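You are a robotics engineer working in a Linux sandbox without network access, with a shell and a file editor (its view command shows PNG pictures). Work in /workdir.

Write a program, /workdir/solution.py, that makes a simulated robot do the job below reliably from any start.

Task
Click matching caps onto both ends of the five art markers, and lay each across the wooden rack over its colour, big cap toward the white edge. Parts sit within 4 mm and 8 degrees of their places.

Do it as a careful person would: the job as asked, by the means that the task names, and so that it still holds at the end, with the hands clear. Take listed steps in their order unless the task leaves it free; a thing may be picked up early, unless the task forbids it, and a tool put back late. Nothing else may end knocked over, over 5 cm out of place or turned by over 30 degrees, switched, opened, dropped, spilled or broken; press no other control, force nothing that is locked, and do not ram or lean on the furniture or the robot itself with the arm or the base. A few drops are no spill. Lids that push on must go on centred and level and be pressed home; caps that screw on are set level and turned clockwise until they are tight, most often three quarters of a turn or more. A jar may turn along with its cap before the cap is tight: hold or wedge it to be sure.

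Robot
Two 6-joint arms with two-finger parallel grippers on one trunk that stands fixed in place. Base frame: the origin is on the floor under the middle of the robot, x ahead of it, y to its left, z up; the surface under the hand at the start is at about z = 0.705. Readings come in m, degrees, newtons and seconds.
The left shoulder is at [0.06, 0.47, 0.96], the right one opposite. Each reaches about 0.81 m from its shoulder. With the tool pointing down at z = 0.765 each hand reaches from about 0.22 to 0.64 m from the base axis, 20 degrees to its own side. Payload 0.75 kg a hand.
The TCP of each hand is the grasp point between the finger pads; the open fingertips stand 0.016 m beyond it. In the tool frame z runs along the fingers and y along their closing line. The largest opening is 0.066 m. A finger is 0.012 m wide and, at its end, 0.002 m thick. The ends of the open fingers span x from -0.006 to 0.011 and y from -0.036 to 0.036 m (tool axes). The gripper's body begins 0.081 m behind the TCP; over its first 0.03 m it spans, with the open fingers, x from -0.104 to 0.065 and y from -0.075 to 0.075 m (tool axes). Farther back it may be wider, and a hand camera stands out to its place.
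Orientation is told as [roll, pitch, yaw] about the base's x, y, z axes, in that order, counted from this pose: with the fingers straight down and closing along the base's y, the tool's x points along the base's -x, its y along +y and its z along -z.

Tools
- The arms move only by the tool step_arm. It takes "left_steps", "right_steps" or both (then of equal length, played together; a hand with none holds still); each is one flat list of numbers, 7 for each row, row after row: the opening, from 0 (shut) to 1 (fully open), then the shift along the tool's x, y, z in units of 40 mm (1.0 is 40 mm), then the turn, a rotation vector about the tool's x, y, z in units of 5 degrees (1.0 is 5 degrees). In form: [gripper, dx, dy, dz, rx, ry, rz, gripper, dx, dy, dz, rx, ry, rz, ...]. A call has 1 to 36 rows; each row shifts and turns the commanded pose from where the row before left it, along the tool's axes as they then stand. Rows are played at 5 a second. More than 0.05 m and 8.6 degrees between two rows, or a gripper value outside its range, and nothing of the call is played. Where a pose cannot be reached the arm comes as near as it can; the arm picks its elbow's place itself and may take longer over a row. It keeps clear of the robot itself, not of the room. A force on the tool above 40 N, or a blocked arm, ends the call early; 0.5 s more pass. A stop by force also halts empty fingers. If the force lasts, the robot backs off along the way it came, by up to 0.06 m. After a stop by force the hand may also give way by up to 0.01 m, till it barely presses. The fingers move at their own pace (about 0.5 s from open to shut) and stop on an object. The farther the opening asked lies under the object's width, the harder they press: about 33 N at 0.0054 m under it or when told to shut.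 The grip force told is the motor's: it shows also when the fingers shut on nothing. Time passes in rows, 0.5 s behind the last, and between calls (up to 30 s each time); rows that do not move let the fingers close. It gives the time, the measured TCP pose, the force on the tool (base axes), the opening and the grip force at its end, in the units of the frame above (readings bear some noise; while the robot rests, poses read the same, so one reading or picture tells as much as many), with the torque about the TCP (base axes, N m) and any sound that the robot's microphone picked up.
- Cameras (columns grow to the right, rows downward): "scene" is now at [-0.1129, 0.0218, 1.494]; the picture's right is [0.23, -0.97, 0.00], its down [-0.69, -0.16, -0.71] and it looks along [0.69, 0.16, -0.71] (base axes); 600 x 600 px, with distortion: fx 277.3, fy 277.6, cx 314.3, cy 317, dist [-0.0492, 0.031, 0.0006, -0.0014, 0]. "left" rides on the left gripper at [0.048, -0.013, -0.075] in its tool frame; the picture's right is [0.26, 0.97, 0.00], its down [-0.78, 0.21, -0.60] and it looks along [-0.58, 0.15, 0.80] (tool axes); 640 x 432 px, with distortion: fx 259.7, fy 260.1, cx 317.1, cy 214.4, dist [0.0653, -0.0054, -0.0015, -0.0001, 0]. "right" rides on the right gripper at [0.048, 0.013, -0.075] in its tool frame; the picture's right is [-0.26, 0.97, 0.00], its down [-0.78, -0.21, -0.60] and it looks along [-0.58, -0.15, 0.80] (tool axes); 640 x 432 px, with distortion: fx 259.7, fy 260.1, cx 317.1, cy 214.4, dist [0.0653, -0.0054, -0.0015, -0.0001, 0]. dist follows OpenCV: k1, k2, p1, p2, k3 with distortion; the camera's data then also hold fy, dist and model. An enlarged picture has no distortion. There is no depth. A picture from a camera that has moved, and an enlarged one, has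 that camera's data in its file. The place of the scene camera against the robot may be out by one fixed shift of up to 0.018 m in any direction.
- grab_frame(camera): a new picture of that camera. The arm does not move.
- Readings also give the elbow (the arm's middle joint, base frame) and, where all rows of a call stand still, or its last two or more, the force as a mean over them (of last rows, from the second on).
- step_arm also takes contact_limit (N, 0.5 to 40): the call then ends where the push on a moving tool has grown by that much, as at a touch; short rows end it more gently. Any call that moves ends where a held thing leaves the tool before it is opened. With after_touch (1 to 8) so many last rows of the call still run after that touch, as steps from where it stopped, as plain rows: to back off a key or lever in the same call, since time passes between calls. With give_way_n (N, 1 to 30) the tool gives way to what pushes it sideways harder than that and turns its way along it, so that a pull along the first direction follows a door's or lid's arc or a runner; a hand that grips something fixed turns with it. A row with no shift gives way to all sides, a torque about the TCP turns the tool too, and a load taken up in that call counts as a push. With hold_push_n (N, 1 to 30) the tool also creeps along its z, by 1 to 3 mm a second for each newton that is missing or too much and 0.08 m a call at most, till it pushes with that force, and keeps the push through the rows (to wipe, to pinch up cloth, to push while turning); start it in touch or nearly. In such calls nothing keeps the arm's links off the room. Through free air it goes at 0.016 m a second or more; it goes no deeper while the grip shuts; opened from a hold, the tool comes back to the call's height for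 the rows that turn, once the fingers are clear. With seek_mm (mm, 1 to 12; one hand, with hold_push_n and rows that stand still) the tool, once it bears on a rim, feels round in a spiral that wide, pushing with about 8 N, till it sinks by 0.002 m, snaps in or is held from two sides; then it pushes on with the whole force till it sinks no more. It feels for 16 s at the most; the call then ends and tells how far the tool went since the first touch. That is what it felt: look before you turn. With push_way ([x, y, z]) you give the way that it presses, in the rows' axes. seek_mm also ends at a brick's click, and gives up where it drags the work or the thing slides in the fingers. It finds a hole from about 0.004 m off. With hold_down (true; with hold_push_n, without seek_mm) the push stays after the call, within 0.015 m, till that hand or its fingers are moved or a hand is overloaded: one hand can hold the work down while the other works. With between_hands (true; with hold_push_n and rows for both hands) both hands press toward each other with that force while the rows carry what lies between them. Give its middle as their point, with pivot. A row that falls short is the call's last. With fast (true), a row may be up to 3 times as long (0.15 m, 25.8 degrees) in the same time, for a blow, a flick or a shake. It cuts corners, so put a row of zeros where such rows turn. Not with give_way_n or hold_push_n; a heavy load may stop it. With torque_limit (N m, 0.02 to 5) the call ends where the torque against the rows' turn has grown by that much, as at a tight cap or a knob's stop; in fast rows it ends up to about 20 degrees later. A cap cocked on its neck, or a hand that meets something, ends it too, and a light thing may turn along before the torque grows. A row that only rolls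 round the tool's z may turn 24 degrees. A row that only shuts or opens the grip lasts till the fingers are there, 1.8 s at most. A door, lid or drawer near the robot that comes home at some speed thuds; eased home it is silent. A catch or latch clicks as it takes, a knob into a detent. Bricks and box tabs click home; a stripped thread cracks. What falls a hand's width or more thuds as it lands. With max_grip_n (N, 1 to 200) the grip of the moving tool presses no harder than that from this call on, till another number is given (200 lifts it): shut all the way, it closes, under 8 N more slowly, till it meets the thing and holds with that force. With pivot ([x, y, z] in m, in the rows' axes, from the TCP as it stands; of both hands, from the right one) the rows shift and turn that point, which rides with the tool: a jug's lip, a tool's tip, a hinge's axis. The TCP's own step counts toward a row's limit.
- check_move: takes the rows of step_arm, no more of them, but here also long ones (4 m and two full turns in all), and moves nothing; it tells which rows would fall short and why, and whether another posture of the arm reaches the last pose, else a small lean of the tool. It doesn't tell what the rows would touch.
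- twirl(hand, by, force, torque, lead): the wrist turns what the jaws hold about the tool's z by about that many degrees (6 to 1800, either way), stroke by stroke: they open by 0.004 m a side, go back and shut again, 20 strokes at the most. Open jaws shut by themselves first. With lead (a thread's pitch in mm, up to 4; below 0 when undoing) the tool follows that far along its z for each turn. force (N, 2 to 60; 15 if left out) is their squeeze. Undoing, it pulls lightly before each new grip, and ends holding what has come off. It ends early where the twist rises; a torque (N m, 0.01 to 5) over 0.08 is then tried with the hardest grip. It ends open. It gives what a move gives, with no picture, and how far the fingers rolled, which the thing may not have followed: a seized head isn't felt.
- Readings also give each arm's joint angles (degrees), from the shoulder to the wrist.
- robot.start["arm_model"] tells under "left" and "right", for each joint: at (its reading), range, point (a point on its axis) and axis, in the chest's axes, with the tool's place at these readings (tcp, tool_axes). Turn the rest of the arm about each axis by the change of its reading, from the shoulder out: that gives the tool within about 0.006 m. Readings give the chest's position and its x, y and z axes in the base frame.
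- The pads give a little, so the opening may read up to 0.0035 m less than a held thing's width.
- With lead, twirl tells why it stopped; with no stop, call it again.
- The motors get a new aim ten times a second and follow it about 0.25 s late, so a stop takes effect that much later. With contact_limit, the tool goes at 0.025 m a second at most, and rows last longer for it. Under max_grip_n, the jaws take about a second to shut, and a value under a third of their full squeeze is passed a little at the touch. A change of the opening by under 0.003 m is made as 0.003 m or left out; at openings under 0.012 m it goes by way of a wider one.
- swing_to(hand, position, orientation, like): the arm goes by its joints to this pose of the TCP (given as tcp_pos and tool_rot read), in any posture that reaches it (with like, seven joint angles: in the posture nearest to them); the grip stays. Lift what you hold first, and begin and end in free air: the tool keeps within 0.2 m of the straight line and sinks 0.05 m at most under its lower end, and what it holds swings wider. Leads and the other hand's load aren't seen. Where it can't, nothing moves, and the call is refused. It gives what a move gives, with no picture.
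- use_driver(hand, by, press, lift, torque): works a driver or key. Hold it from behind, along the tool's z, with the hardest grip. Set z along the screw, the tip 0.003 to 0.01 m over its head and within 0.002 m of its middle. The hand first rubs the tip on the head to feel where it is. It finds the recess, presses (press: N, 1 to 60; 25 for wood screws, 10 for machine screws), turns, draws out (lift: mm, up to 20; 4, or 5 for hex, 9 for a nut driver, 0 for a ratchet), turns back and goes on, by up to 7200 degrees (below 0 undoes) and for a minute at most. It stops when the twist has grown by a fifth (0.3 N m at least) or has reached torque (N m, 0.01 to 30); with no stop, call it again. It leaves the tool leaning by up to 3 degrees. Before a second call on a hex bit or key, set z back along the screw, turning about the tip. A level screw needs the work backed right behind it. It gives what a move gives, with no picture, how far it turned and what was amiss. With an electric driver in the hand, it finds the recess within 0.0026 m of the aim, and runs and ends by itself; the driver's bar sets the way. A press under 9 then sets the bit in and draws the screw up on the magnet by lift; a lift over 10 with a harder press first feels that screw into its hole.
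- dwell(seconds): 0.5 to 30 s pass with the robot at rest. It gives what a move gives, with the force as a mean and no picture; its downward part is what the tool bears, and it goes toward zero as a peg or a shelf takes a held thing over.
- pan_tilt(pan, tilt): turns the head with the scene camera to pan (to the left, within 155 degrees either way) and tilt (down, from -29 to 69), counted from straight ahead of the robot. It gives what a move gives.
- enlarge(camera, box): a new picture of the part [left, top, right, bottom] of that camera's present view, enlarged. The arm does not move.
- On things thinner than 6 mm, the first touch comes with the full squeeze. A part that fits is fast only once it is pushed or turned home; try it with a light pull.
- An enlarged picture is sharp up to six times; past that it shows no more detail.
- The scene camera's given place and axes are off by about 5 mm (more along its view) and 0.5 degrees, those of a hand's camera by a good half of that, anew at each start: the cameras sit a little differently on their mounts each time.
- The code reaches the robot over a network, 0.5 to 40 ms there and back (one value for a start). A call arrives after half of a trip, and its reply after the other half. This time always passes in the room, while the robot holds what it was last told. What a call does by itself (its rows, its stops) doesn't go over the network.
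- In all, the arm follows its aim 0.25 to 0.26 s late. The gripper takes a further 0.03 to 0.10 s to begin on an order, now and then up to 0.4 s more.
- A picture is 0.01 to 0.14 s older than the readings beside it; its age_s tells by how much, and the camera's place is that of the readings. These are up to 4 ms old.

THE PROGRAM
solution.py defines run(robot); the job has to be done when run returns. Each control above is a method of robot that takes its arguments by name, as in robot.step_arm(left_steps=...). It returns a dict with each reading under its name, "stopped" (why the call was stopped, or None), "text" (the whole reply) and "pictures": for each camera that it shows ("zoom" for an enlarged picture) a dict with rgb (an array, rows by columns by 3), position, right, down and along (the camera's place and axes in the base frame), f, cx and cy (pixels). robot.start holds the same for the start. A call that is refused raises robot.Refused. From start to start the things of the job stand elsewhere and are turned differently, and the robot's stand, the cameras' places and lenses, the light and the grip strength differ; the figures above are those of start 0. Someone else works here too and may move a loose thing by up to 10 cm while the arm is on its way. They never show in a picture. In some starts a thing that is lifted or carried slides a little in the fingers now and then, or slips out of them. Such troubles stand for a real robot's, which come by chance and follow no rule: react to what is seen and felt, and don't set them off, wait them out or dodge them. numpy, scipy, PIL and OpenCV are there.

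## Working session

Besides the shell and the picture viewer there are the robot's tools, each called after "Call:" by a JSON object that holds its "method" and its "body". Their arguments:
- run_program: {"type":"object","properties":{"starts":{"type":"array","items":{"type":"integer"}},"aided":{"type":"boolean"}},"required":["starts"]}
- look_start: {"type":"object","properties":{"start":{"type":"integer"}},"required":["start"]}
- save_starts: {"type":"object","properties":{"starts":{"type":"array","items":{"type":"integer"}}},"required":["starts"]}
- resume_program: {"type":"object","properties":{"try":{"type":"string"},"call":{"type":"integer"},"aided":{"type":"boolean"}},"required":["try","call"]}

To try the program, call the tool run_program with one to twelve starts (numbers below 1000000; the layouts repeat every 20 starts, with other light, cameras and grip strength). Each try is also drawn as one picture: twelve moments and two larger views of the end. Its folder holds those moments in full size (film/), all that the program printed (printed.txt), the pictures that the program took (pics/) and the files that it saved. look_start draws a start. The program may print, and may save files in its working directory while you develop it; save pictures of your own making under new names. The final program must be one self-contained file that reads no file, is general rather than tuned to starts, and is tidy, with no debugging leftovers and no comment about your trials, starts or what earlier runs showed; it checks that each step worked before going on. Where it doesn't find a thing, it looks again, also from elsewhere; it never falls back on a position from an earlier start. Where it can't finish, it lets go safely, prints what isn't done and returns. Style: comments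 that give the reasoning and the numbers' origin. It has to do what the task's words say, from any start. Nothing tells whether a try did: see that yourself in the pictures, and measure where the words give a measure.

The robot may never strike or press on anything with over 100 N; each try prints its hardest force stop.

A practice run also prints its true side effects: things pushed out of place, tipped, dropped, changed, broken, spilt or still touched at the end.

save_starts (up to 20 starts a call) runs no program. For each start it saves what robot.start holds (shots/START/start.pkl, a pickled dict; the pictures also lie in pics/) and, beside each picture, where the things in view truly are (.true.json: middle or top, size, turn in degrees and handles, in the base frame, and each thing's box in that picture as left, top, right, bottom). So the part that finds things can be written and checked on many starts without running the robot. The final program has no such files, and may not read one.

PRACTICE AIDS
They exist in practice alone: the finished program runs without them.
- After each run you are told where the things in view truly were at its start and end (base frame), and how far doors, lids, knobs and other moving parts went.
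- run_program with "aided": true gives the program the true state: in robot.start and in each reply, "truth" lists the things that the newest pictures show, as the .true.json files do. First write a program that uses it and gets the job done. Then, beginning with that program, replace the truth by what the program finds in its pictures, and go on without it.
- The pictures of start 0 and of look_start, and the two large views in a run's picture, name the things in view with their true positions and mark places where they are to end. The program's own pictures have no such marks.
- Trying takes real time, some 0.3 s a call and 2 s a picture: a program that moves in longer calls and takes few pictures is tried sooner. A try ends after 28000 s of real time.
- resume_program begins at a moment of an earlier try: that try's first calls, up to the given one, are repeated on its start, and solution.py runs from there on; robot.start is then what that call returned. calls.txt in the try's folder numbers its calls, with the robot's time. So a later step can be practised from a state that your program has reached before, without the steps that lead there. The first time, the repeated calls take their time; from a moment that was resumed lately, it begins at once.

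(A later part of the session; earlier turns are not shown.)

```bash
cd /workdir && sed -n 420,800p sol.py
```

```text
    def __init__(self, view, eye):
        x, y = np.meshgrid(np.arange(0.16, 0.75, self.CELL), np.arange(-0.5, 0.5, self.CELL), indexing='ij')
        self.points = np.dstack([x, y, np.full(x.shape, MAT + RADIUS['marker'] * MM)])
        X = apply(inv(eye), self.points)
        uv = view.pixel(X)
        shown = view.inside(uv) & (X[..., 2] > 0)
        paints = {name: (view.colour(name) - 0.15) / 0.3 for name in HUE}
        paints['white'] = (view.luma - 1.1 - view.chroma / 2) / 0.2
        paints['wood'] = np.minimum(view.colour('wood') / 0.15, (0.9 - view.luma) / 0.2)
        self.maps = {name: cv2.GaussianBlur(sample(np.clip(m, 0, 1), uv) * shown, (0, 0), 1) for name, m in paints.items()}

    def guesses(self, thing, count=4):
        """The likeliest poses of a thing, by laying its spots over the maps at every place and turn."""
        best, turns = np.full(self.points.shape[:2], -np.inf), np.zeros(self.points.shape[:2])
        for yaw in np.arange(0, 360 if thing.kind == 'rack' else 180, 6) * DEG:
            R = rot(UP * yaw)[:2, :2] * MM / self.CELL
            score = sum(sign * np.roll(self.maps[paint], -np.round(R @ (x, y)).astype(int), (0, 1))
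                        for x, y, paint, sign in thing.spots())
            turns[score > best] = yaw
            best = np.maximum(best, score)
        enough = max(0.75 * best.max(), 0.35 * sum(spot[3] > 0 for spot in thing.spots()))
        for _ in range(count):
            cell = np.unravel_index(best.argmax(), best.shape)
            if best[cell] < enough:
                return
            yield shift(*self.points[cell][:2], MAT + REST[thing.kind] * MM) @ turn(z=turns[cell])
            best[norm(self.points - self.points[cell]) < 15 * MM] = -np.inf


# ---------------------------------------------------------------- arms

def hand_points(opening):
    fingers = [[x, s * (opening / 2 + 2 + 0.37 * up), TIP_Z - up]
               for up in (0, 4, 8, 12, 16, 22, 30, 45) for x in (-2.5 - 0.33 * up, PAD_X, 7.5 + 0.21 * up) for s in (1, -1)]
    return np.vstack([np.array(fingers) * MM, BODY])


def trunk_gap(T):
    """How far the gripper's body is from the robot's own trunk when the tool reads as T."""
    return norm(np.maximum(apply(T, BODY)[:, [0, 2]] - TRUNK, 0)).min()


def grip_for(kind, way, tilt, roll=0.0):
    """Pose in the hand of a thing taken off the mat."""
    r = RADIUS[kind]
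    depth = ((r - 0.8 - (r + 2) * abs(np.sin(roll))) / np.cos(roll) - 5 * abs(np.sin(tilt))) / np.cos(tilt)
    return inv(turn(z=(way > 0) * np.pi) @ turn(y=np.pi) @ turn(y=tilt) @ shift(-PAD_X * MM, 0, (depth - TIP_Z) * MM))


def hand_at(place, grip, roll):
    return place @ turn(x=roll) @ inv(grip)


def seat(kind):
    """The end of the barrel that takes this cap, in the marker's frame, with x pointing outward."""
    return turn(z=(kind == 'small') * np.pi) @ shift(HALF['marker'] * MM)


def marker_in(kind, grip):
    """The marker's pose in a hand that holds it by this cap."""
    return grip @ shift(HALF[kind] * MM) @ turn(z=np.pi) @ inv(seat(kind))


def slot(colour):
    return shift(CENTRED * MM, SLOT[colour] * MM, SEATED * MM)


def stances(at):
    """The two ways in which the rack can stand about a pose: level, or tipped from the mat's far edge onto the table."""
    middle, yaw = shift(*at[:2, 3], MAT + REST['rack'] * MM), heading(at)
    overhang = np.abs(yaw[0, :2]) @ [47, 84] + 15
    return middle @ yaw, middle @ turn(y=(MAT - TABLE) / MM / overhang) @ yaw


def face(kind):
    """The closed end of this cap on a marker, in the marker's frame, with x pointing inward."""
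    return seat(kind) @ shift(2 * HALF[kind] * MM) @ turn(z=np.pi)


def poke(place, roll):
    """Pose of a shut hand that leans back and pushes with the corner of its fingertips along the x axis of a place."""
    return hand_at(place, shift(7.45 * MM, 0, TIP_Z * MM) @ turn(y=-25 * DEG) @ turn(x=np.pi), roll)


class Arm:
    JOINTS = [0, 1, 3, 4, 5, 6]
    SLACK = np.array([0.1, 0, 0.3, 0.05, 0.15, 0.05]) * DEG
    LEARN = np.array([0.25, 0.6, 0.35, 0.3, 0.3, 0.3])
    EASE = np.array([3, 0.001, 0.7, 1.5, 1.5, 1.5]) * DEG
    STIFFNESS = np.array([155, 265, 227, 80, 200, 60])
    LOCAL = np.r_[[1.5 * MM] * 3, [0.4 * DEG] * 3]

    def __init__(self, side, start):
        model, chest = start['arm_model'][side], np.array(start['chest position'])
        self.side = side
        self.zero = np.array(model['at'])[self.JOINTS] * DEG
        self.range = np.array(model['range'])[self.JOINTS] * DEG
        self.points = np.array(model['point'])[self.JOINTS] + chest
        self.axes = unit(np.array(model['axis'])[self.JOINTS])
        self.tool = pose(square(np.array(model['tool_axes']).T), np.array(model['tcp']) + chest)
        self.wrist = apply(inv(self.tool), self.points[4])
        self.upper, self.fore = norm(self.points[2] - self.points[1]), norm(self.points[4] - self.points[2])
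        self.read(start)
        self.aim, self.opening = self.q.copy(), FULL_OPEN
        self.sag, self.slack, self.heft = np.array([0, -0.1, -0.3, 0, 0, 0]) * DEG, self.SLACK.copy(), 2.7 * DEG
        self.eye = inv(self.tcp) @ View(start['pictures'][side], side).pose
        self.error = np.zeros(21)
        self.cov = np.diag(np.r_[[2 * DEG] * 6, [3 * MM] * 3, [0.5 * DEG] * 3, [8 * MM] * 3, self.LOCAL] ** 2)
        self.seen_at = self.q.copy()
        self.holds, self.grip, self.knows_fingers = None, None, False
        self.outward = 1 if side == 'left' else -1

    def read(self, reply):
        R = Rotation.from_euler('xyz', reply[self.side + '_tool_rot'], degrees=True).as_matrix() @ np.diag([-1, 1, -1])
        self.tcp = pose(R, reply[self.side + '_tcp_pos'])
        self.q = self.polish(self.tcp, np.array(reply[self.side + '_joint angles'])[self.JOINTS] * DEG)
        self.width = reply[self.side + '_gripper_width'] / MM

    def chain(self, q):
        T, axes, points = np.eye(4), [], []
        for axis, point, angle in zip(self.axes, self.points, q - self.zero):
            axes.append(T[:3, :3] @ axis)
            points.append(apply(T, point))
            R = rot(axis * angle)
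            T = T @ pose(R, point - R @ point)
        T, axes = T @ self.tool, np.array(axes)
        return T, np.vstack([np.cross(axes, T[:3, 3] - np.array(points)).T, axes.T])

    def polish(self, T, q):
        for _ in range(4):
            now, J = self.chain(q)
            miss = np.r_[T[:3, 3] - now[:3, 3], rotvec(T[:3, :3] @ now[:3, :3].T)]
            q = q + np.linalg.solve(J.T @ J + 1e-6 * np.eye(6), J.T @ miss)
        return q

    def model(self, q, error):
        return shift(*error[12:15]) @ self.chain(q + error[:6])[0] @ twist(error[6:12] + error[15:])

    def nearness(self, q):
        return np.exp(-np.sum(((q - self.seen_at) / (np.array([20, 20, 20, 60, 60, 90]) * DEG)) ** 2))

    def hand(self, q=None):
        q = self.q if q is None else q
        return self.model(q, np.r_[self.error[:15], self.error[15:] * self.nearness(q)])

    def solve(self, H, exact=True):
        """Joint angles that put the hand at H, or None."""
        T = shift(*-self.error[12:15]) @ H @ inv(twist(self.error[6:12]))
        w = apply(T, self.wrist) - self.points[1]
        d, a, b = norm(w), self.upper, self.fore
        if not 0.1 < d < a + b - 2 * MM:
            return None
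        slope = np.arctan2(np.hypot(*w[:2]), w[2])
        upper = slope - np.arccos((a * a + d * d - b * b) / (2 * a * d))
        fore = slope + np.arccos((b * b + d * d - a * a) / (2 * b * d))
        shoulder = upper - 11.3 * DEG
        q = np.array([np.arctan2(w[1], w[0]) * np.sign(self.axes[0, 2]), shoulder, fore - shoulder, 0, 0, 0])
        straight, J = self.chain(q)
        roll, pitch, spin = J[3:, 3:].T
        B = np.c_[roll, pitch, np.cross(roll, pitch)]
        q[3:] = Rotation.from_matrix(B.T @ T[:3, :3] @ straight[:3, :3].T @ B).as_euler('XYX') * [1, 1, np.sign(roll @ spin)]
        if exact:
            q = self.polish(T, q)
            T = T @ inv(twist(self.error[15:] * self.nearness(q - self.error[:6])))
            q = self.polish(T, q)
        q = q - self.error[:6]
        return q if self.room(q) > 0 else None

    def room(self, q):
        return np.minimum(q - self.range[:, 0], self.range[:, 1] - q).min()

    def reach(self, q):
        """Level distance of the wrist from the shoulder."""
        return norm((apply(self.chain(q)[0], self.wrist) - self.points[1])[:2])

    def lead(self, q, way=np.zeros(6)):
        """How far the command must lie from the joints to move each one this way (-1 or 1; 0 holds it)."""
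        lead = self.sag + self.slack * way
        lead[1] = np.interp(way[1], (-1, 1), (-self.heft * (0.2 + 1.6 * self.reach(q)), self.sag[1]))
        return lead

    def adapt(self, short, way):
        """Learn the friction from how far a move fell short."""
        if np.abs(short).max() > 3 * DEG:
            return
        step = self.LEARN * np.clip(short, -DEG, DEG)
        self.heft = np.clip(self.heft + step[1] * min(way[1], 0), 2 * DEG, 4 * DEG)
        step[1] = np.clip(self.sag[1] + step[1] * max(way[1], 0), -1.5 * DEG, 0.8 * DEG) - self.sag[1]
        self.sag += step
        self.slack = np.clip(self.slack + step * way / 2, self.SLACK / 2, self.SLACK * 1.4)

    def outline(self):
        """Points on the hand and on what it holds, in the tool frame."""
        load = [apply(self.grip, self.holds.axis(2))] if self.holds else []
        return np.vstack([hand_points(self.opening)] + load)

    def lowest(self):
        return apply(self.hand(), self.outline())[:, 2].min()

    def raised(self, height):
        """Joint angles that lift the hand by the shoulder alone, which is always possible."""
        return self.q + np.eye(6)[1] * height / min(self.chain(self.q)[1][2, 1], -0.2)

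    def rows(self, aim, speed):
        """How many rows the way to an aim takes."""
        way = norm(self.chain(aim)[0][:3, 3] - self.chain(self.aim)[0][:3, 3])
        swing = np.abs(self.aim - aim).sum() / (4 * DEG if self.holds and self.holds.slack else 8 * DEG)
        return int(max(way / speed, swing)) + 1

    def path(self, aim, count):
        """Poses to command on the way to an aim."""
        share = np.linspace(0, 1, count + 1)
        path = np.array([self.chain(self.aim + (aim - self.aim) * s)[0] for s in share])

        def straight(values):
            return np.linspace(values[0], values[-1], count + 1)
        path[:, :3, 3] = straight(path[:, :3, 3])
        if self.holds and self.holds.slack:
            axis = path[:, :3, :3] @ self.grip[:3, 0]
            rise = np.arcsin(axis[:, 2])
            level = Rotation.from_rotvec(unit(np.cross(axis, UP)) * (straight(rise) - rise)[:, None])
            path[:, :3, :3] = level.as_matrix() @ path[:, :3, :3]
        lowest = (path[:, 2, :3] @ self.outline().T).min(1)
        path[:, 2, 3] += np.maximum(straight(lowest) - lowest, 0)
        gaps = np.minimum([trunk_gap(T) for T in path], TRUNK_GAP)
        path[:, :3, 3] += np.outer(np.maximum(straight(gaps) - gaps, 0), [1, 0, 1])
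        return list(path[1:])

    def sees(self, H, points):
        """Whether the wrist camera has these points in view when the hand is at H."""
        X = apply(inv(H @ self.eye), points)
        return (np.abs(X[:, :2]) < X[:, 2:] * [1.1, 0.72]).all()

    def loosen(self, play):
        self.cov[15:18, 15:18] += np.eye(3) * play ** 2

    def doubt(self):
        """Covariance of the hand's true pose about the modelled one."""
        keep = np.r_[np.ones(15), np.full(6, self.nearness(self.q))]
        self.error = self.error * keep
        self.cov = self.cov * np.outer(keep, keep) + np.diag(np.r_[np.zeros(15), (1.05 - keep[15:] ** 2) * self.LOCAL ** 2])
        self.seen_at = self.q.copy()
        H = self.hand()
        J = jacobian(lambda e: between(H, self.model(self.q, e)), self.error)
        return J, J @ self.cov @ J.T

    def learn(self, J, before, offset, after):
        seen = self.hand() @ twist(offset)
        gain = self.cov @ J.T @ np.linalg.inv(before)
        self.cov = self.cov - gain @ (before - after) @ gain.T
        for _ in range(3):
            self.error = self.error + gain @ between(self.hand(), seen)


class Job:
    def __init__(self, robot):
        self.robot, self.reply, self.plain = robot, robot.start, robot.start['pictures']
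        self.left, self.right = self.arms = [Arm(side, robot.start) for side in SIDES]
        self.rack = Thing('rack', None)
        self.markers = [Thing('marker', colour) for colour in HUE]
        self.caps = {(kind, colour): Thing(kind, colour) for kind in END for colour in HUE}
        self.head, self.mat, self.snaps, self.gap = None, None, 0, np.inf

    def loose(self):
        """All that is neither in a hand nor on a marker."""
        caps = [self.caps[kind, marker.colour] for marker in self.markers for kind in END if kind not in marker.has]
        return [thing for thing in [self.rack] + self.markers + caps if all(thing is not arm.holds for arm in self.arms)]

    def lying(self):
        return [thing for thing in self.loose() if thing.seen]

    def to_squeeze(self, marker):
        return len(marker.has) == 2 and marker.slack and marker.squeezed < 3

    def other(self, arm):
        return self.right if arm is self.left else self.left

    def misfit(self, marker):
        """How far a marker lies from its place on the rack, in parts of what is accepted."""
        if not (self.rack.seen and marker in self.lying() and len(marker.has) == 2):
            return np.inf
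        off = between(self.rack.pose @ slot(marker.colour), marker.pose) / UNITS
        return np.abs(off[[0, 1, 5]] / [min(2.2 + 0.2 * marker.shelved, 3), 5, 4]).max()

    # ------------------------------------------------------------ moving

    def call(self, control, **arguments):
        self.reply = getattr(self.robot, control)(**arguments)
        for arm in self.arms:
            arm.read(self.reply)
        self.snaps += str(self.reply.get('heard')).count('snap')
        trace('call', self, control)
        return self.reply

    def drive(self, *legs, speed=FAST, rest=0):
        """Play legs, each {arm: joint angles to command}, the last at this speed (m a row). Then rest some rows."""
        paths = {arm: [arm.chain(arm.aim)[0]] for arm in legs[-1]}
        for leg in legs:
            count = max(arm.rows(aim, speed if leg is legs[-1] else FAST) for arm, aim in leg.items())
            for arm, aim in leg.items():
                paths[arm] += arm.path(aim, count)
                arm.aim = aim.copy()
        rest += 3 * (count > 8)
        rows = {arm: np.array([np.r_[arm.opening / FULL_OPEN, between(A, B) / np.repeat([40 * MM, 5 * DEG], 3)]
                               for A, B in zip(path + path[-1:] * rest, path[1:] + path[-1:] * rest)]) for arm, path in paths.items()}
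        for i in range(0, max(map(len, rows.values())), 36):
            reply = self.call('step_arm', **{arm.side + '_steps': r[i:i + 36].ravel().tolist() for arm, r in rows.items()})
            stop = reply['stopped'] or '; '.join(key for key in reply if 'out of reach' in key)
            if stop:
                for arm in paths:
                    arm.aim = arm.q + arm.lead(arm.q) * (not reply['stopped'])
                break
        for arm in self.arms:
            if arm.holds and arm.width < 8:
                lost, arm.holds = arm.holds, None
                lost.play = ADRIFT
                raise Trouble(f'the {lost} is not in the hand')
        if stop:
            raise Trouble(stop)

    def swing(self, arm, q):
        """An absolute move, after which the robot's aim is known for certain."""
        T = arm.chain(q)[0]
        angles = Rotation.from_matrix(T[:3, :3] @ DOWN[:3, :3]).as_euler('xyz', degrees=True)
        self.call('swing_to', hand=arm.side, position=T[:3, 3].tolist(), orientation=angles.tolist(),
                  like=np.insert(q / DEG, 2, 0).tolist())
        arm.aim = q

    def anchor(self, arm):
        """Long relative moves let the robot's aim drift from ours: an absolute move makes the two agree again."""
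        with suppress(self.robot.Refused):
            self.swing(arm, arm.aim)

    def go(self, goals, **options):
        """goals: {arm: joint angles to arrive at}."""
        if any(q is None for q in goals.values()):
            raise Trouble('out of reach')
        way = {arm: np.clip((q - arm.q) / (0.12 * DEG), -1, 1) for arm, q in goals.items()}
        self.drive({arm: arm.q + arm.lead(arm.q, way[arm]) for arm in goals},
                   {arm: q + arm.lead(q, way[arm]) for arm, q in goals.items()}, **options)
        for arm, q in goals.items():
            arm.adapt(q - arm.q, way[arm])
            if norm(between(arm.tcp, arm.chain(q)[0]) / UNITS / np.repeat([35, 20], 3)) > 1:
                arm.aim = arm.q + arm.lead(arm.q)
                raise Trouble(f'the {arm.side} hand has not arrived')

    def move(self, hands, **options):
        self.go({arm: arm.solve(H) for arm, H in hands.items()}, **options)

    def travel(self, hands):
        """A long move, which begins by lifting whatever hangs low."""
        low = {arm: arm.raised(CLEAR + 0.015 - arm.lowest()) for arm in hands if arm.lowest() < CLEAR}
        if low:
            self.go(low)
        for arm, H in hands.items():
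            if arm.holds and arm.holds.slack and norm(between(arm.hand(), H)[3:]) > 60 * DEG:
                self.turn_level(arm, H)
        self.move(hands, rest=1)
        for arm in hands:
            self.anchor(arm)

    def turn_level(self, arm, H):
        """Turn a marker with a loose cap high up, where the wrist is bent enough to keep it level all the way round."""
        for end in (arm.hand(), H):
            self.move({arm: min((hand_at(shift(0.38, y * arm.outward, 0.94) @ heading(end @ arm.grip), arm.grip, 0) for y in (0.2, 0.35)),
                                key=lambda H: self.strain(arm, H))})

    def relax(self):
        self.drive({arm: arm.q + arm.lead(arm.q) for arm in self.arms}, speed=8 * MM, rest=1)

    def correct(self, arms, miss):
        """One small step of the arms that takes the weighted miss(joint angles) toward zero."""
        q = np.concatenate([arm.q for arm in arms])
        ease, step = np.tile(Arm.EASE, len(arms)), np.zeros(len(q))
        J = jacobian(lambda x: miss(*x.reshape(-1, 6)), q)
        for _ in range(2):
            step -= np.linalg.solve(J.T @ J + np.diag(ease ** -2), J.T @ miss(*(q + step).reshape(-1, 6)))
        self.go(dict(zip(arms, (q + step).reshape(-1, 6))), speed=4 * MM, rest=1)

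    def settle(self, arm, H, tolerance, tries=6):
```

```bash
cd /workdir && sed -n 800,1180p sol.py
```

```text
    def settle(self, arm, H, tolerance, tries=6):
        scale = np.r_[0.2 * MM * np.array(tolerance), [0.6 * DEG] * 3]
        for k in range(tries):
            miss = between(H, arm.hand())
            if norm(miss[:3] / MM / tolerance) < 1 and norm(miss[3:]) < 1.5 * DEG:
                break
            q = arm.solve(H)
            if q is None or abs(q[1] - arm.q[1]) > 0.6 * DEG:
                self.go({arm: q}, speed=8 * MM, rest=1)
            else:
                self.correct([arm], lambda q: between(H, arm.hand(q)) / scale)
        trace('settle', arm, k, between(H, arm.hand()))
        if norm(between(H, arm.hand())[:3] / MM / np.add(tolerance, 3)) > 1:
            raise Trouble(f'the {arm.side} hand does not get to its place')

    def jaws(self, arm, opening):
        arm.opening = opening
        self.drive({arm: arm.aim}, rest=2)

    def withdraw(self, arm):
        """Draw the fingers back between their own line and straight up, in steps, so that a late joint drags nothing."""
        H = arm.hand()
        for way in (5, 12, 25, 60):
            q = arm.solve(shift(*unit(UP - 3 * H[:3, 2]) * way * MM) @ H)
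            self.go({arm: arm.raised(way / 2 * MM) if q is None else q}, speed=max(5, way / 3) * MM, rest=1)

    def let_go(self, arm):
        arm.holds = None
        self.jaws(arm, RELEASE)
        self.withdraw(arm)

    def aside(self, arm):
        """Where a hand is out of the other's way and out of the head's view: with a load, still over the mat."""
        if not arm.holds:
            return shift(0.3, 0.5 * arm.outward, 0.95) @ DOWN
        H = arm.hand()
        spot = shift(np.clip(H[0, 3], 0.33, 0.42), 0.24 * arm.outward, max(CLEAR + 0.02 + H[2, 3] - arm.lowest(), 0.8))
        return min((spot @ turn(z=yaw * DEG) @ pose(H[:3, :3]) for yaw in range(-90, 91, 15)),
                   key=lambda H: self.strain(arm, H) + self.winding(arm, H))

    def make_room(self, *arms):
        far = {arm: H for arm in arms for H in [self.aside(arm)] if norm(H[:3, 3] - arm.hand()[:3, 3]) > 0.04}
        if far:
            self.travel(far)

    # ------------------------------------------------------------ looking

    def picture(self, camera, middle=None, size=None):
        """A plain picture, or an enlarged square about a direction (both as tangents of the view angle)."""
        if middle is None:
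            reply = self.robot.grab_frame(camera=camera)
        else:
            plain = self.plain[camera]
            size = round(size * plain['f'])
            corner = np.multiply(middle, plain['f']) + [plain['cx'], plain['cy']] - size / 2
            left, top = np.clip(corner, 0, np.array(plain['rgb'].shape[1::-1]) - size).astype(int).tolist()
            reply = self.robot.enlarge(camera=camera, box=[left, top, left + size, top + size])
        picture, = reply['pictures'].values()
        trace('picture', self, camera, picture, reply)
        return picture

    def wrist_view(self, arm):
        view = View(self.picture(arm.side), arm.side)
        if not arm.knows_fingers and not arm.holds:
            fit = Fit([(view, lambda eye: finger_edges(arm.width), None)], lambda x: [inv(arm.eye) @ twist(x)],
                      [4 * MM] * 3 + [0.15 * DEG] * 3, [16, 8, 4, 2])
            trace('fingers', arm.side, fit.hits, fit.tried, fit.x / UNITS)
            if fit.hits[0] > 0.6 * fit.tried[0]:
                arm.eye, arm.knows_fingers = inv(twist(fit.x)) @ arm.eye, True
        return view

    def close_up(self, point):
        X = apply(inv(self.head), point)
        return View(self.picture('scene', X[:2] / X[2], 0.36), 'scene')

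    def overview(self):
        """Three enlarged pictures of the table, joined into one."""
        f, centre, joined = 1250, np.array([850, 250]), np.zeros((600, 1700, 3), np.uint8)
        for across in (-0.44, 0.44, 0):
            tile = self.picture('scene', (across, 0.04), 0.48)
            scale = f / tile['f']
            cv2.warpAffine(tile['rgb'], np.c_[scale * np.eye(2), centre - scale * np.array([tile['cx'], tile['cy']])],
                           joined.shape[1::-1], joined, cv2.INTER_CUBIC, cv2.BORDER_TRANSPARENT)
        return View({**tile, 'rgb': joined, 'f': f, 'cx': centre[0], 'cy': centre[1]}, 'scene')

    def first_look(self):
        """Find the parts, and by them correct the head camera's pose and mark out the mat."""
        for pan, tilt in ((0, 53), (8, 50), (-8, 56)):
            self.call('pan_tilt', pan=pan, tilt=tilt)
            view = self.overview()
            self.head = view.pose
            plan = Plan(view, self.head)
            for thing in self.loose():
                self.locate(thing, view, plan)
            if len(self.lying()) > 8:
                self.level(view)
                parts = np.vstack([apply(thing.pose, thing.axis(2)) for thing in self.lying() if thing is not self.rack])
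                self.mat = parts.min(0), parts.max(0)
                return
        raise Trouble('the markers and caps cannot be made out')

    def survey(self):
        self.make_room(*self.arms)
        view = self.overview()
        plan = Plan(view, self.head)
        for thing in self.loose():
            if thing.kind == 'marker' and thing.colour in self.rack.has:
                thing.pose, thing.play = self.rack.pose @ slot(thing.colour), ON_MAT
            self.locate(thing, view, plan)
            gone = {kind for kind in thing.slack if thing.seen and not thing.wears(kind, view, self.head)}
            thing.has, thing.slack = thing.has - gone, thing.slack - gone
        if self.rack.seen:
            self.rack.has = {marker.colour for marker in self.markers if self.misfit(marker) < 3}

    def locate(self, thing, view, plan):
        """Confirm a thing where it was, or else search the whole table for it."""
        eye, found = self.camera(view.camera), []
        others = [other for other in self.lying() if other is not thing and (thing.kind in END or other.kind == thing.kind)]

        def rated(at, reaches, bonus=0):
            if thing is self.rack:
                level, tipped = (thing.match(view, eye, stance, reaches, ON_MAT) for stance in stances(at))
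                trace('stances', round(level[0], 2), round(tipped[0], 2))
                share, at = tipped if tipped[0] > level[0] + 0.08 else level
            else:
                share, at = thing.match(view, eye, at, reaches, thing.play)
            taken = any(other.distance(at[None, :3, 3]) < MM for other in others if other.colour in (None, thing.colour))
            missed = view.camera == 'scene' and thing.missed is not None and norm(at[:3, 3] - thing.missed) < 4 * MM
            return share + bonus - 0.25 * (taken or missed), at
        if thing.pose is not None:
            found.append(rated(thing.pose, (8, 4, 3), 0.05))
        if not found or found[0][0] < GOOD[thing.kind]:
            flips = (0, np.pi) if thing.kind == 'marker' else (0,)
            found += [rated(at @ turn(z=flip), (10, 5, 3)) for at in plan.guesses(thing) for flip in flips]
        share, at = max(found, key=first, default=(0, None))
        thing.seen = share > ENOUGH[thing.kind]
        trace('locate', self, thing, [f[0] for f in found], at)
        if thing.seen:
            if thing.pose is not None and norm(between(thing.pose, at) / [8, 8, 20, 90, 20, 20] / UNITS) > 1:
                thing.mouth_seen, thing.play = False, thing.play if thing is self.rack else ADRIFT
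            thing.pose, thing.missed = at, None

    def search(self, thing):
        """Look for what the head doesn't see with the cameras of the empty hands."""
        for arm in self.arms:
            for x, y in ((0.22, 0.25), (0.4, 0.3), (0.4, 0.12), (0.25, 0.05), (0.4, -0.05)):
                H = shift(x, y * arm.outward, 0.84) @ DOWN
                if not (thing.seen or arm.holds) and self.strain(arm, H) < 5:
                    arm.opening = FULL_OPEN
                    self.travel({arm: H})
                    view = self.wrist_view(arm)
                    self.observe([view], [arm])
                    self.locate(thing, view, Plan(view, self.camera(arm.side)))
            self.make_room(arm)
        if not thing.seen:
            self.empty_hands()
            raise Trouble(f'the {thing} is nowhere to be seen')

    def level(self, view):
        """Correct the head camera's height and lean by the known sizes of what lies on the level mat."""
        things = self.lying()
        shapes, owners = zip(*[(shape, i) for i, thing in enumerate(things) for shape in thing.shapes(view)])

        def poses(x):
            head = pose(rot([x[0], x[1], 0]) @ self.head[:3, :3], self.head[:3, 3] + UP * x[2])
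            return head, [thing.pose @ twist(d) for thing, d in zip(things, x[3:].reshape(-1, 6))]

        def place(x):
            head, at = poses(x)
            return [inv(head) @ at[i] for i in owners]
        play = [np.maximum(ON_MAT, 5 * SEARCH)] * len(things)
        fit = Fit(shapes, place, np.r_[0.5 * DEG, 0.5 * DEG, 12 * MM, np.ravel(play)], (5, 3, 3))
        trace('level', fit.x[:3] / [DEG, DEG, MM], np.sqrt(np.diag(fit.cov))[:3] / [DEG, DEG, MM], np.round(fit.hits / fit.tried, 2))
        self.head, at = poses(fit.x)
        for thing, T in zip(things, at):
            thing.pose = T

    def camera(self, name):
        if name == 'scene':
            return self.head
        arm = self.arms[SIDES.index(name)]
        return arm.hand() @ arm.eye

    def rough_offset(self, arm, view, cov):
        """Of many possible errors of the hand, the one that lays most coloured spots on their colour."""
        errors = np.random.default_rng(0).multivariate_normal(np.zeros(6), cov, 4000)
        score = -0.05 * np.sum(errors @ np.linalg.inv(cov) * errors, 1)
        for colour in HUE:
            spots = [apply(thing.pose, np.array([x, y, 0]) * MM)
                     for thing in self.lying() for x, y, paint, sign in thing.spots() if paint == colour and sign > 0]
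            X = apply(inv(arm.hand()), np.reshape(spots, (-1, 3)))
            X = X[(apply(inv(arm.eye), X)[:, 2] > 0.05) & (norm(X) < 0.3)]
            if len(X):
                X = apply(inv(arm.eye), X - errors[:, None, :3] - np.cross(errors[:, None, 3:], X))
                uv = view.pixel(X)
                glow = cv2.GaussianBlur(np.clip(view.colour(colour) / 0.4, 0, 1), (0, 0), 5)
                score += np.sum(sample(glow, uv) * view.inside(uv), 1)
        return errors[score.argmax()]

    def find_grip(self, arm, view):
        """Things slide in the fingers: try the grip from several starts, and change to one that fits clearly better."""
        def attempt(slide, pitch):
            grip = nudged(arm.grip, [slide * MM, 0, 0, pitch * DEG, 0])
            fit = Fit(arm.holds.shapes(view), lambda x: [inv(arm.eye) @ nudged(grip, x)], IN_HAND, (10, 5, 3))
            return fit.hits[0], nudged(grip, fit.x)
        hits, grip = max((attempt(*start) for start in product((-14, -7, 0, 7, 14), (-12, 0, 12))), key=first)
        if hits > 1.15 * attempt(0, 0)[0] + 5:
            trace('slid', str(arm.holds), hits, attempt(0, 0)[0], between(arm.grip, grip) / UNITS)
            arm.grip = grip

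    def observe(self, views, arms, lying=True):
        """Fit hands, what they hold and what lies about to pictures of one moment."""
        for arm, view in zip(arms, views):
            if arm.holds:
                self.find_grip(arm, view)
        doubts = {arm: arm.doubt() for arm in arms}
        hands = {arm: arm.hand() for arm in arms}
        holder = {arm.holds: arm for arm in arms if arm.holds}
        shapes, owners = [], []
        for view in views:
            for thing in self.lying() * lying + list(holder):
                at = hands[holder[thing]] @ holder[thing].grip if thing in holder else thing.pose
                X = apply(inv(self.camera(view.camera)) @ at, thing.axis())
                if view.inside(view.pixel(X[X[:, 2] > 0.03])).any() and (view.camera == 'scene' or norm(X).min() < 0.35):
                    for shape in thing.shapes(view):
                        shapes.append(shape)
                        owners.append(thing)
        if not shapes:
            return {}, {}
        blocks = {arm: doubts[arm][1] for arm in arms}
        for thing in owners:
            blocks[thing] = np.diag((IN_HAND if thing in holder else thing.play) ** 2)
        ends = np.cumsum([len(b) for b in blocks.values()])
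        part = {key: slice(end - len(b), end) for (key, b), end in zip(blocks.items(), ends)}

        def poses(x):
            at = {arm: hands[arm] @ twist(x[part[arm]]) for arm in arms}
            for thing in dict.fromkeys(owners):
                d = x[part[thing]]
                at[thing] = at[holder[thing]] @ nudged(holder[thing].grip, d) if thing in holder else thing.pose @ twist(d)
            return at

        def place(x):
            at = poses(x)
            eyes = {'scene': inv(self.head), **{arm.side: inv(at[arm] @ arm.eye) for arm in arms}}
            return [eyes[shape[0].camera] @ at[thing] for shape, thing in zip(shapes, owners)]
        guess, reaches = np.zeros(ends[-1]), (12, 8, 5, 3)
        if len(views) == 1 and np.trace(blocks[arms[0]][:3, :3]) > (6 * MM) ** 2:
            guess[:6] = self.rough_offset(arms[0], views[0], blocks[arms[0]])
            reaches = (16,) + reaches
        fit = Fit(shapes, place, block_diag(*blocks.values()), reaches, guess)
        for arm in arms:
            arm.learn(*doubts[arm], fit.x[part[arm]], fit.cov[part[arm], part[arm]])
            if arm.holds in part:
                arm.grip = nudged(arm.grip, fit.x[part[arm.holds]])
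        trace('observe', fit, part, shapes, owners)
        own = {thing: np.array([owner is thing for owner in owners]) for thing in owners}
        return poses(fit.x), {thing: fit.hits[k].sum() / max(fit.tried[k].sum(), 30) for thing, k in own.items()}

    def sight(self, arm, thing):
        """Where a lying thing is, by the wrist camera."""
        view = self.wrist_view(arm)
        at, share = self.observe([view], [arm])
        eye = self.camera(arm.side)
        if thing.play is ADRIFT:
            ray = thing.pose[:3, 3] - self.head[:3, 3]
            heights = MAT + (REST[thing.kind] + np.array([-9, 0, 8, 16])) * MM - thing.pose[2, 3]
            share[thing], at[thing] = max((thing.match(view, eye, shift(*ray * h / ray[2]) @ thing.pose, (12, 8, 5, 3), ADRIFT)
                                           for h in heights), key=first)
            if share[thing] > CLOSE[thing.kind]:
                thing.pose = at[thing]
        trace('sight', str(thing), round(share.get(thing, 0), 2), thing in at and between(thing.pose, at[thing]) / UNITS)
        for cap in self.caps.values():
            if share.get(cap, 0) > 0.6 and cap is not arm.holds and not cap.mouth_seen:
                cap.find_mouth(view, inv(eye) @ at[cap])
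        if share.get(thing, 0) < CLOSE[thing.kind]:
            thing.missed = thing.pose[:3, 3]
            raise Trouble(f'the {thing} is not where it was')
        return at[thing]

    # ------------------------------------------------------------ planning

    def strain(self, arm, H, opening=None, target=None):
        """How awkward a hand pose is: about 1 is fine, over 10 isn't to be tried."""
        q = arm.solve(H, exact=False)
        if q is None or q[2] < 27 * DEG or arm.room(q) < 2.5 * DEG:
            return np.inf
        strain = (max(46 - q[2] / DEG, 0) ** 2 / 100 + max(15 - arm.room(q) / DEG, 0) ** 2 / 50
                  + max((TRUNK_GAP - trunk_gap(arm.chain(q)[0])) / MM, 0) ** 2 / 25)
        if opening is not None:
            points = apply(H, hand_points(opening))
            near = [thing.distance(points) for thing in self.lying()
                    if thing is not target and norm(thing.pose[:3, 3] - H[:3, 3]) < 0.25]
            gap = min(near + [points[-len(BODY):, 2].min() - MAT - 15 * MM]) / MM
            strain += max(4 - gap, 0) ** 2 / 4
        return strain

    def winding(self, arm, H):
        """A small cost for the turning of the joints on the way to a pose."""
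        q = arm.solve(H, exact=False)
        return 0 if q is None else np.sum(((q - arm.q) / (90 * DEG)) ** 2)

    def grasps(self, arm, thing):
        """Ways to take a lying thing, as (strain, grip, roll). A finished marker may also be taken by a cap."""
        parts = [thing.kind] + (list(END) if len(thing.has - thing.slack) == 2 else [])
        found = []
        for part, way, tilt in product(parts, (1, -1) if thing.kind == 'marker' else (1,), np.arange(-35, 36, 5) * DEG):
            options = []
            for roll in np.arange(-30, 31, 5) * DEG:
                grip = grip_for(part, way, tilt, roll)
                grip = grip if part == thing.kind else marker_in(part, grip)
                strain = self.strain(arm, hand_at(thing.pose, grip, roll), 2 * RADIUS[part] + 10, thing)
                options.append((strain + (tilt / (25 * DEG)) ** 2 + (roll / (13 * DEG)) ** 2 + (part != thing.kind) * (2 - way), grip, roll))
            found.append(min(options, key=first))
        return sorted(found, key=first)

    def berth(self, arm, place, grip, target=None):
        """The easiest roll for laying a held thing at a place, as (strain, roll)."""
        return min((self.strain(arm, hand_at(place, grip, roll), RELEASE, target) + (roll / (15 * DEG)) ** 2, roll)
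                   for roll in np.arange(-30, 31, 5) * DEG)

    def effort(self, arm, H):
        """Strain of a pose for pushing: a straight elbow's friction would read as a great force and stop the arm."""
        q = arm.solve(H, exact=False)
        return np.inf if q is None else self.strain(arm, H) + max(75 - q[2] / DEG, 0) ** 2 / 150

    def pokes(self, place):
        """The easiest way for both hands to push on the ends of a marker at a place: (strain, {arm: (cap, roll)})."""
        options = []
        for kinds in (('big', 'small'), ('small', 'big')):
            best = [min((self.effort(arm, poke(place @ face(kind), roll)) + (roll / (25 * DEG)) ** 2, roll)
                        for roll in np.arange(-30, 31, 10) * DEG) for arm, kind in zip(self.arms, kinds)]
            options.append((sum(map(first, best)), {arm: (kind, b[1]) for arm, kind, b in zip(self.arms, kinds, best)}))
        strain, plan = min(options, key=first)
        return strain + (place[1, 0] / 0.4) ** 2, plan

    # ------------------------------------------------------------ handling

    def peek(self, arm, thing):
        """Look at a thing and its neighbours from beyond one end; at a cap, until it is clear which end is open."""
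        def strain(H):
            return self.strain(arm, H) + 10 * (1 + H[2, 2])
        stations = [min((hand_at(thing.pose, grip_for(thing.kind, way, tilt * DEG), roll * DEG) @ shift(z=-0.1)
                         for roll in range(-40, 41, 10)), key=strain) for way in (1, -1) for tilt in (-20, -35)]
        arm.opening = FULL_OPEN
        for H in sorted(stations, key=strain):
            if strain(H) < np.inf:
                self.travel({arm: H})
                self.sight(arm, thing)
                if thing.mouth_seen or thing.kind == 'marker':
                    return
        raise Trouble(f'the {thing} cannot be seen well enough')

    def pick(self, arm, thing, grip, roll):
        arm.opening = 2 * RADIUS[thing.kind] + 10
        above = hand_at(thing.pose, grip, roll) @ shift(z=-0.035)
        self.travel({arm: shift(z=0.02) @ above @ shift(z=-0.02)})
        self.move({arm: above}, rest=1)
        H = hand_at(self.sight(arm, thing), grip, roll)
        self.move({arm: H @ shift(z=-8 * MM)}, speed=10 * MM)
        self.settle(arm, H, (1.5, 2, 0.8))
        arm.holds, arm.grip = thing, grip
        if thing.kind == 'marker':
            self.rack.has.discard(thing.colour)
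        self.jaws(arm, 0)
        self.move({arm: shift(z=0.015) @ H}, speed=6 * MM, rest=1)
        self.move({arm: shift(z=0.07) @ H}, speed=15 * MM, rest=1)
        self.observe([self.wrist_view(arm)], [arm])

    def hover(self, arm, place, roll):
        self.make_room(self.other(arm))
        self.travel({arm: hand_at(shift(z=0.065) @ place, arm.grip, roll)})

    def put(self, arm, place, roll, drop):
        """Let a thing go from just above its place, so that the hand doesn't press on what is below."""
        self.move({arm: hand_at(shift(z=(drop + 10) * MM) @ place, arm.grip, roll)}, speed=12 * MM, rest=1)
        self.settle(arm, hand_at(shift(z=(drop + 4) * MM) @ place, arm.grip, roll), (1.5, 1.5, 3))
        self.settle(arm, hand_at(shift(z=drop * MM) @ place, arm.grip, roll), (1, 1.5, 1.5), 4)
        arm.holds.pose, arm.holds.play, arm.holds.missed = place, ON_MAT, None
        self.let_go(arm)
```

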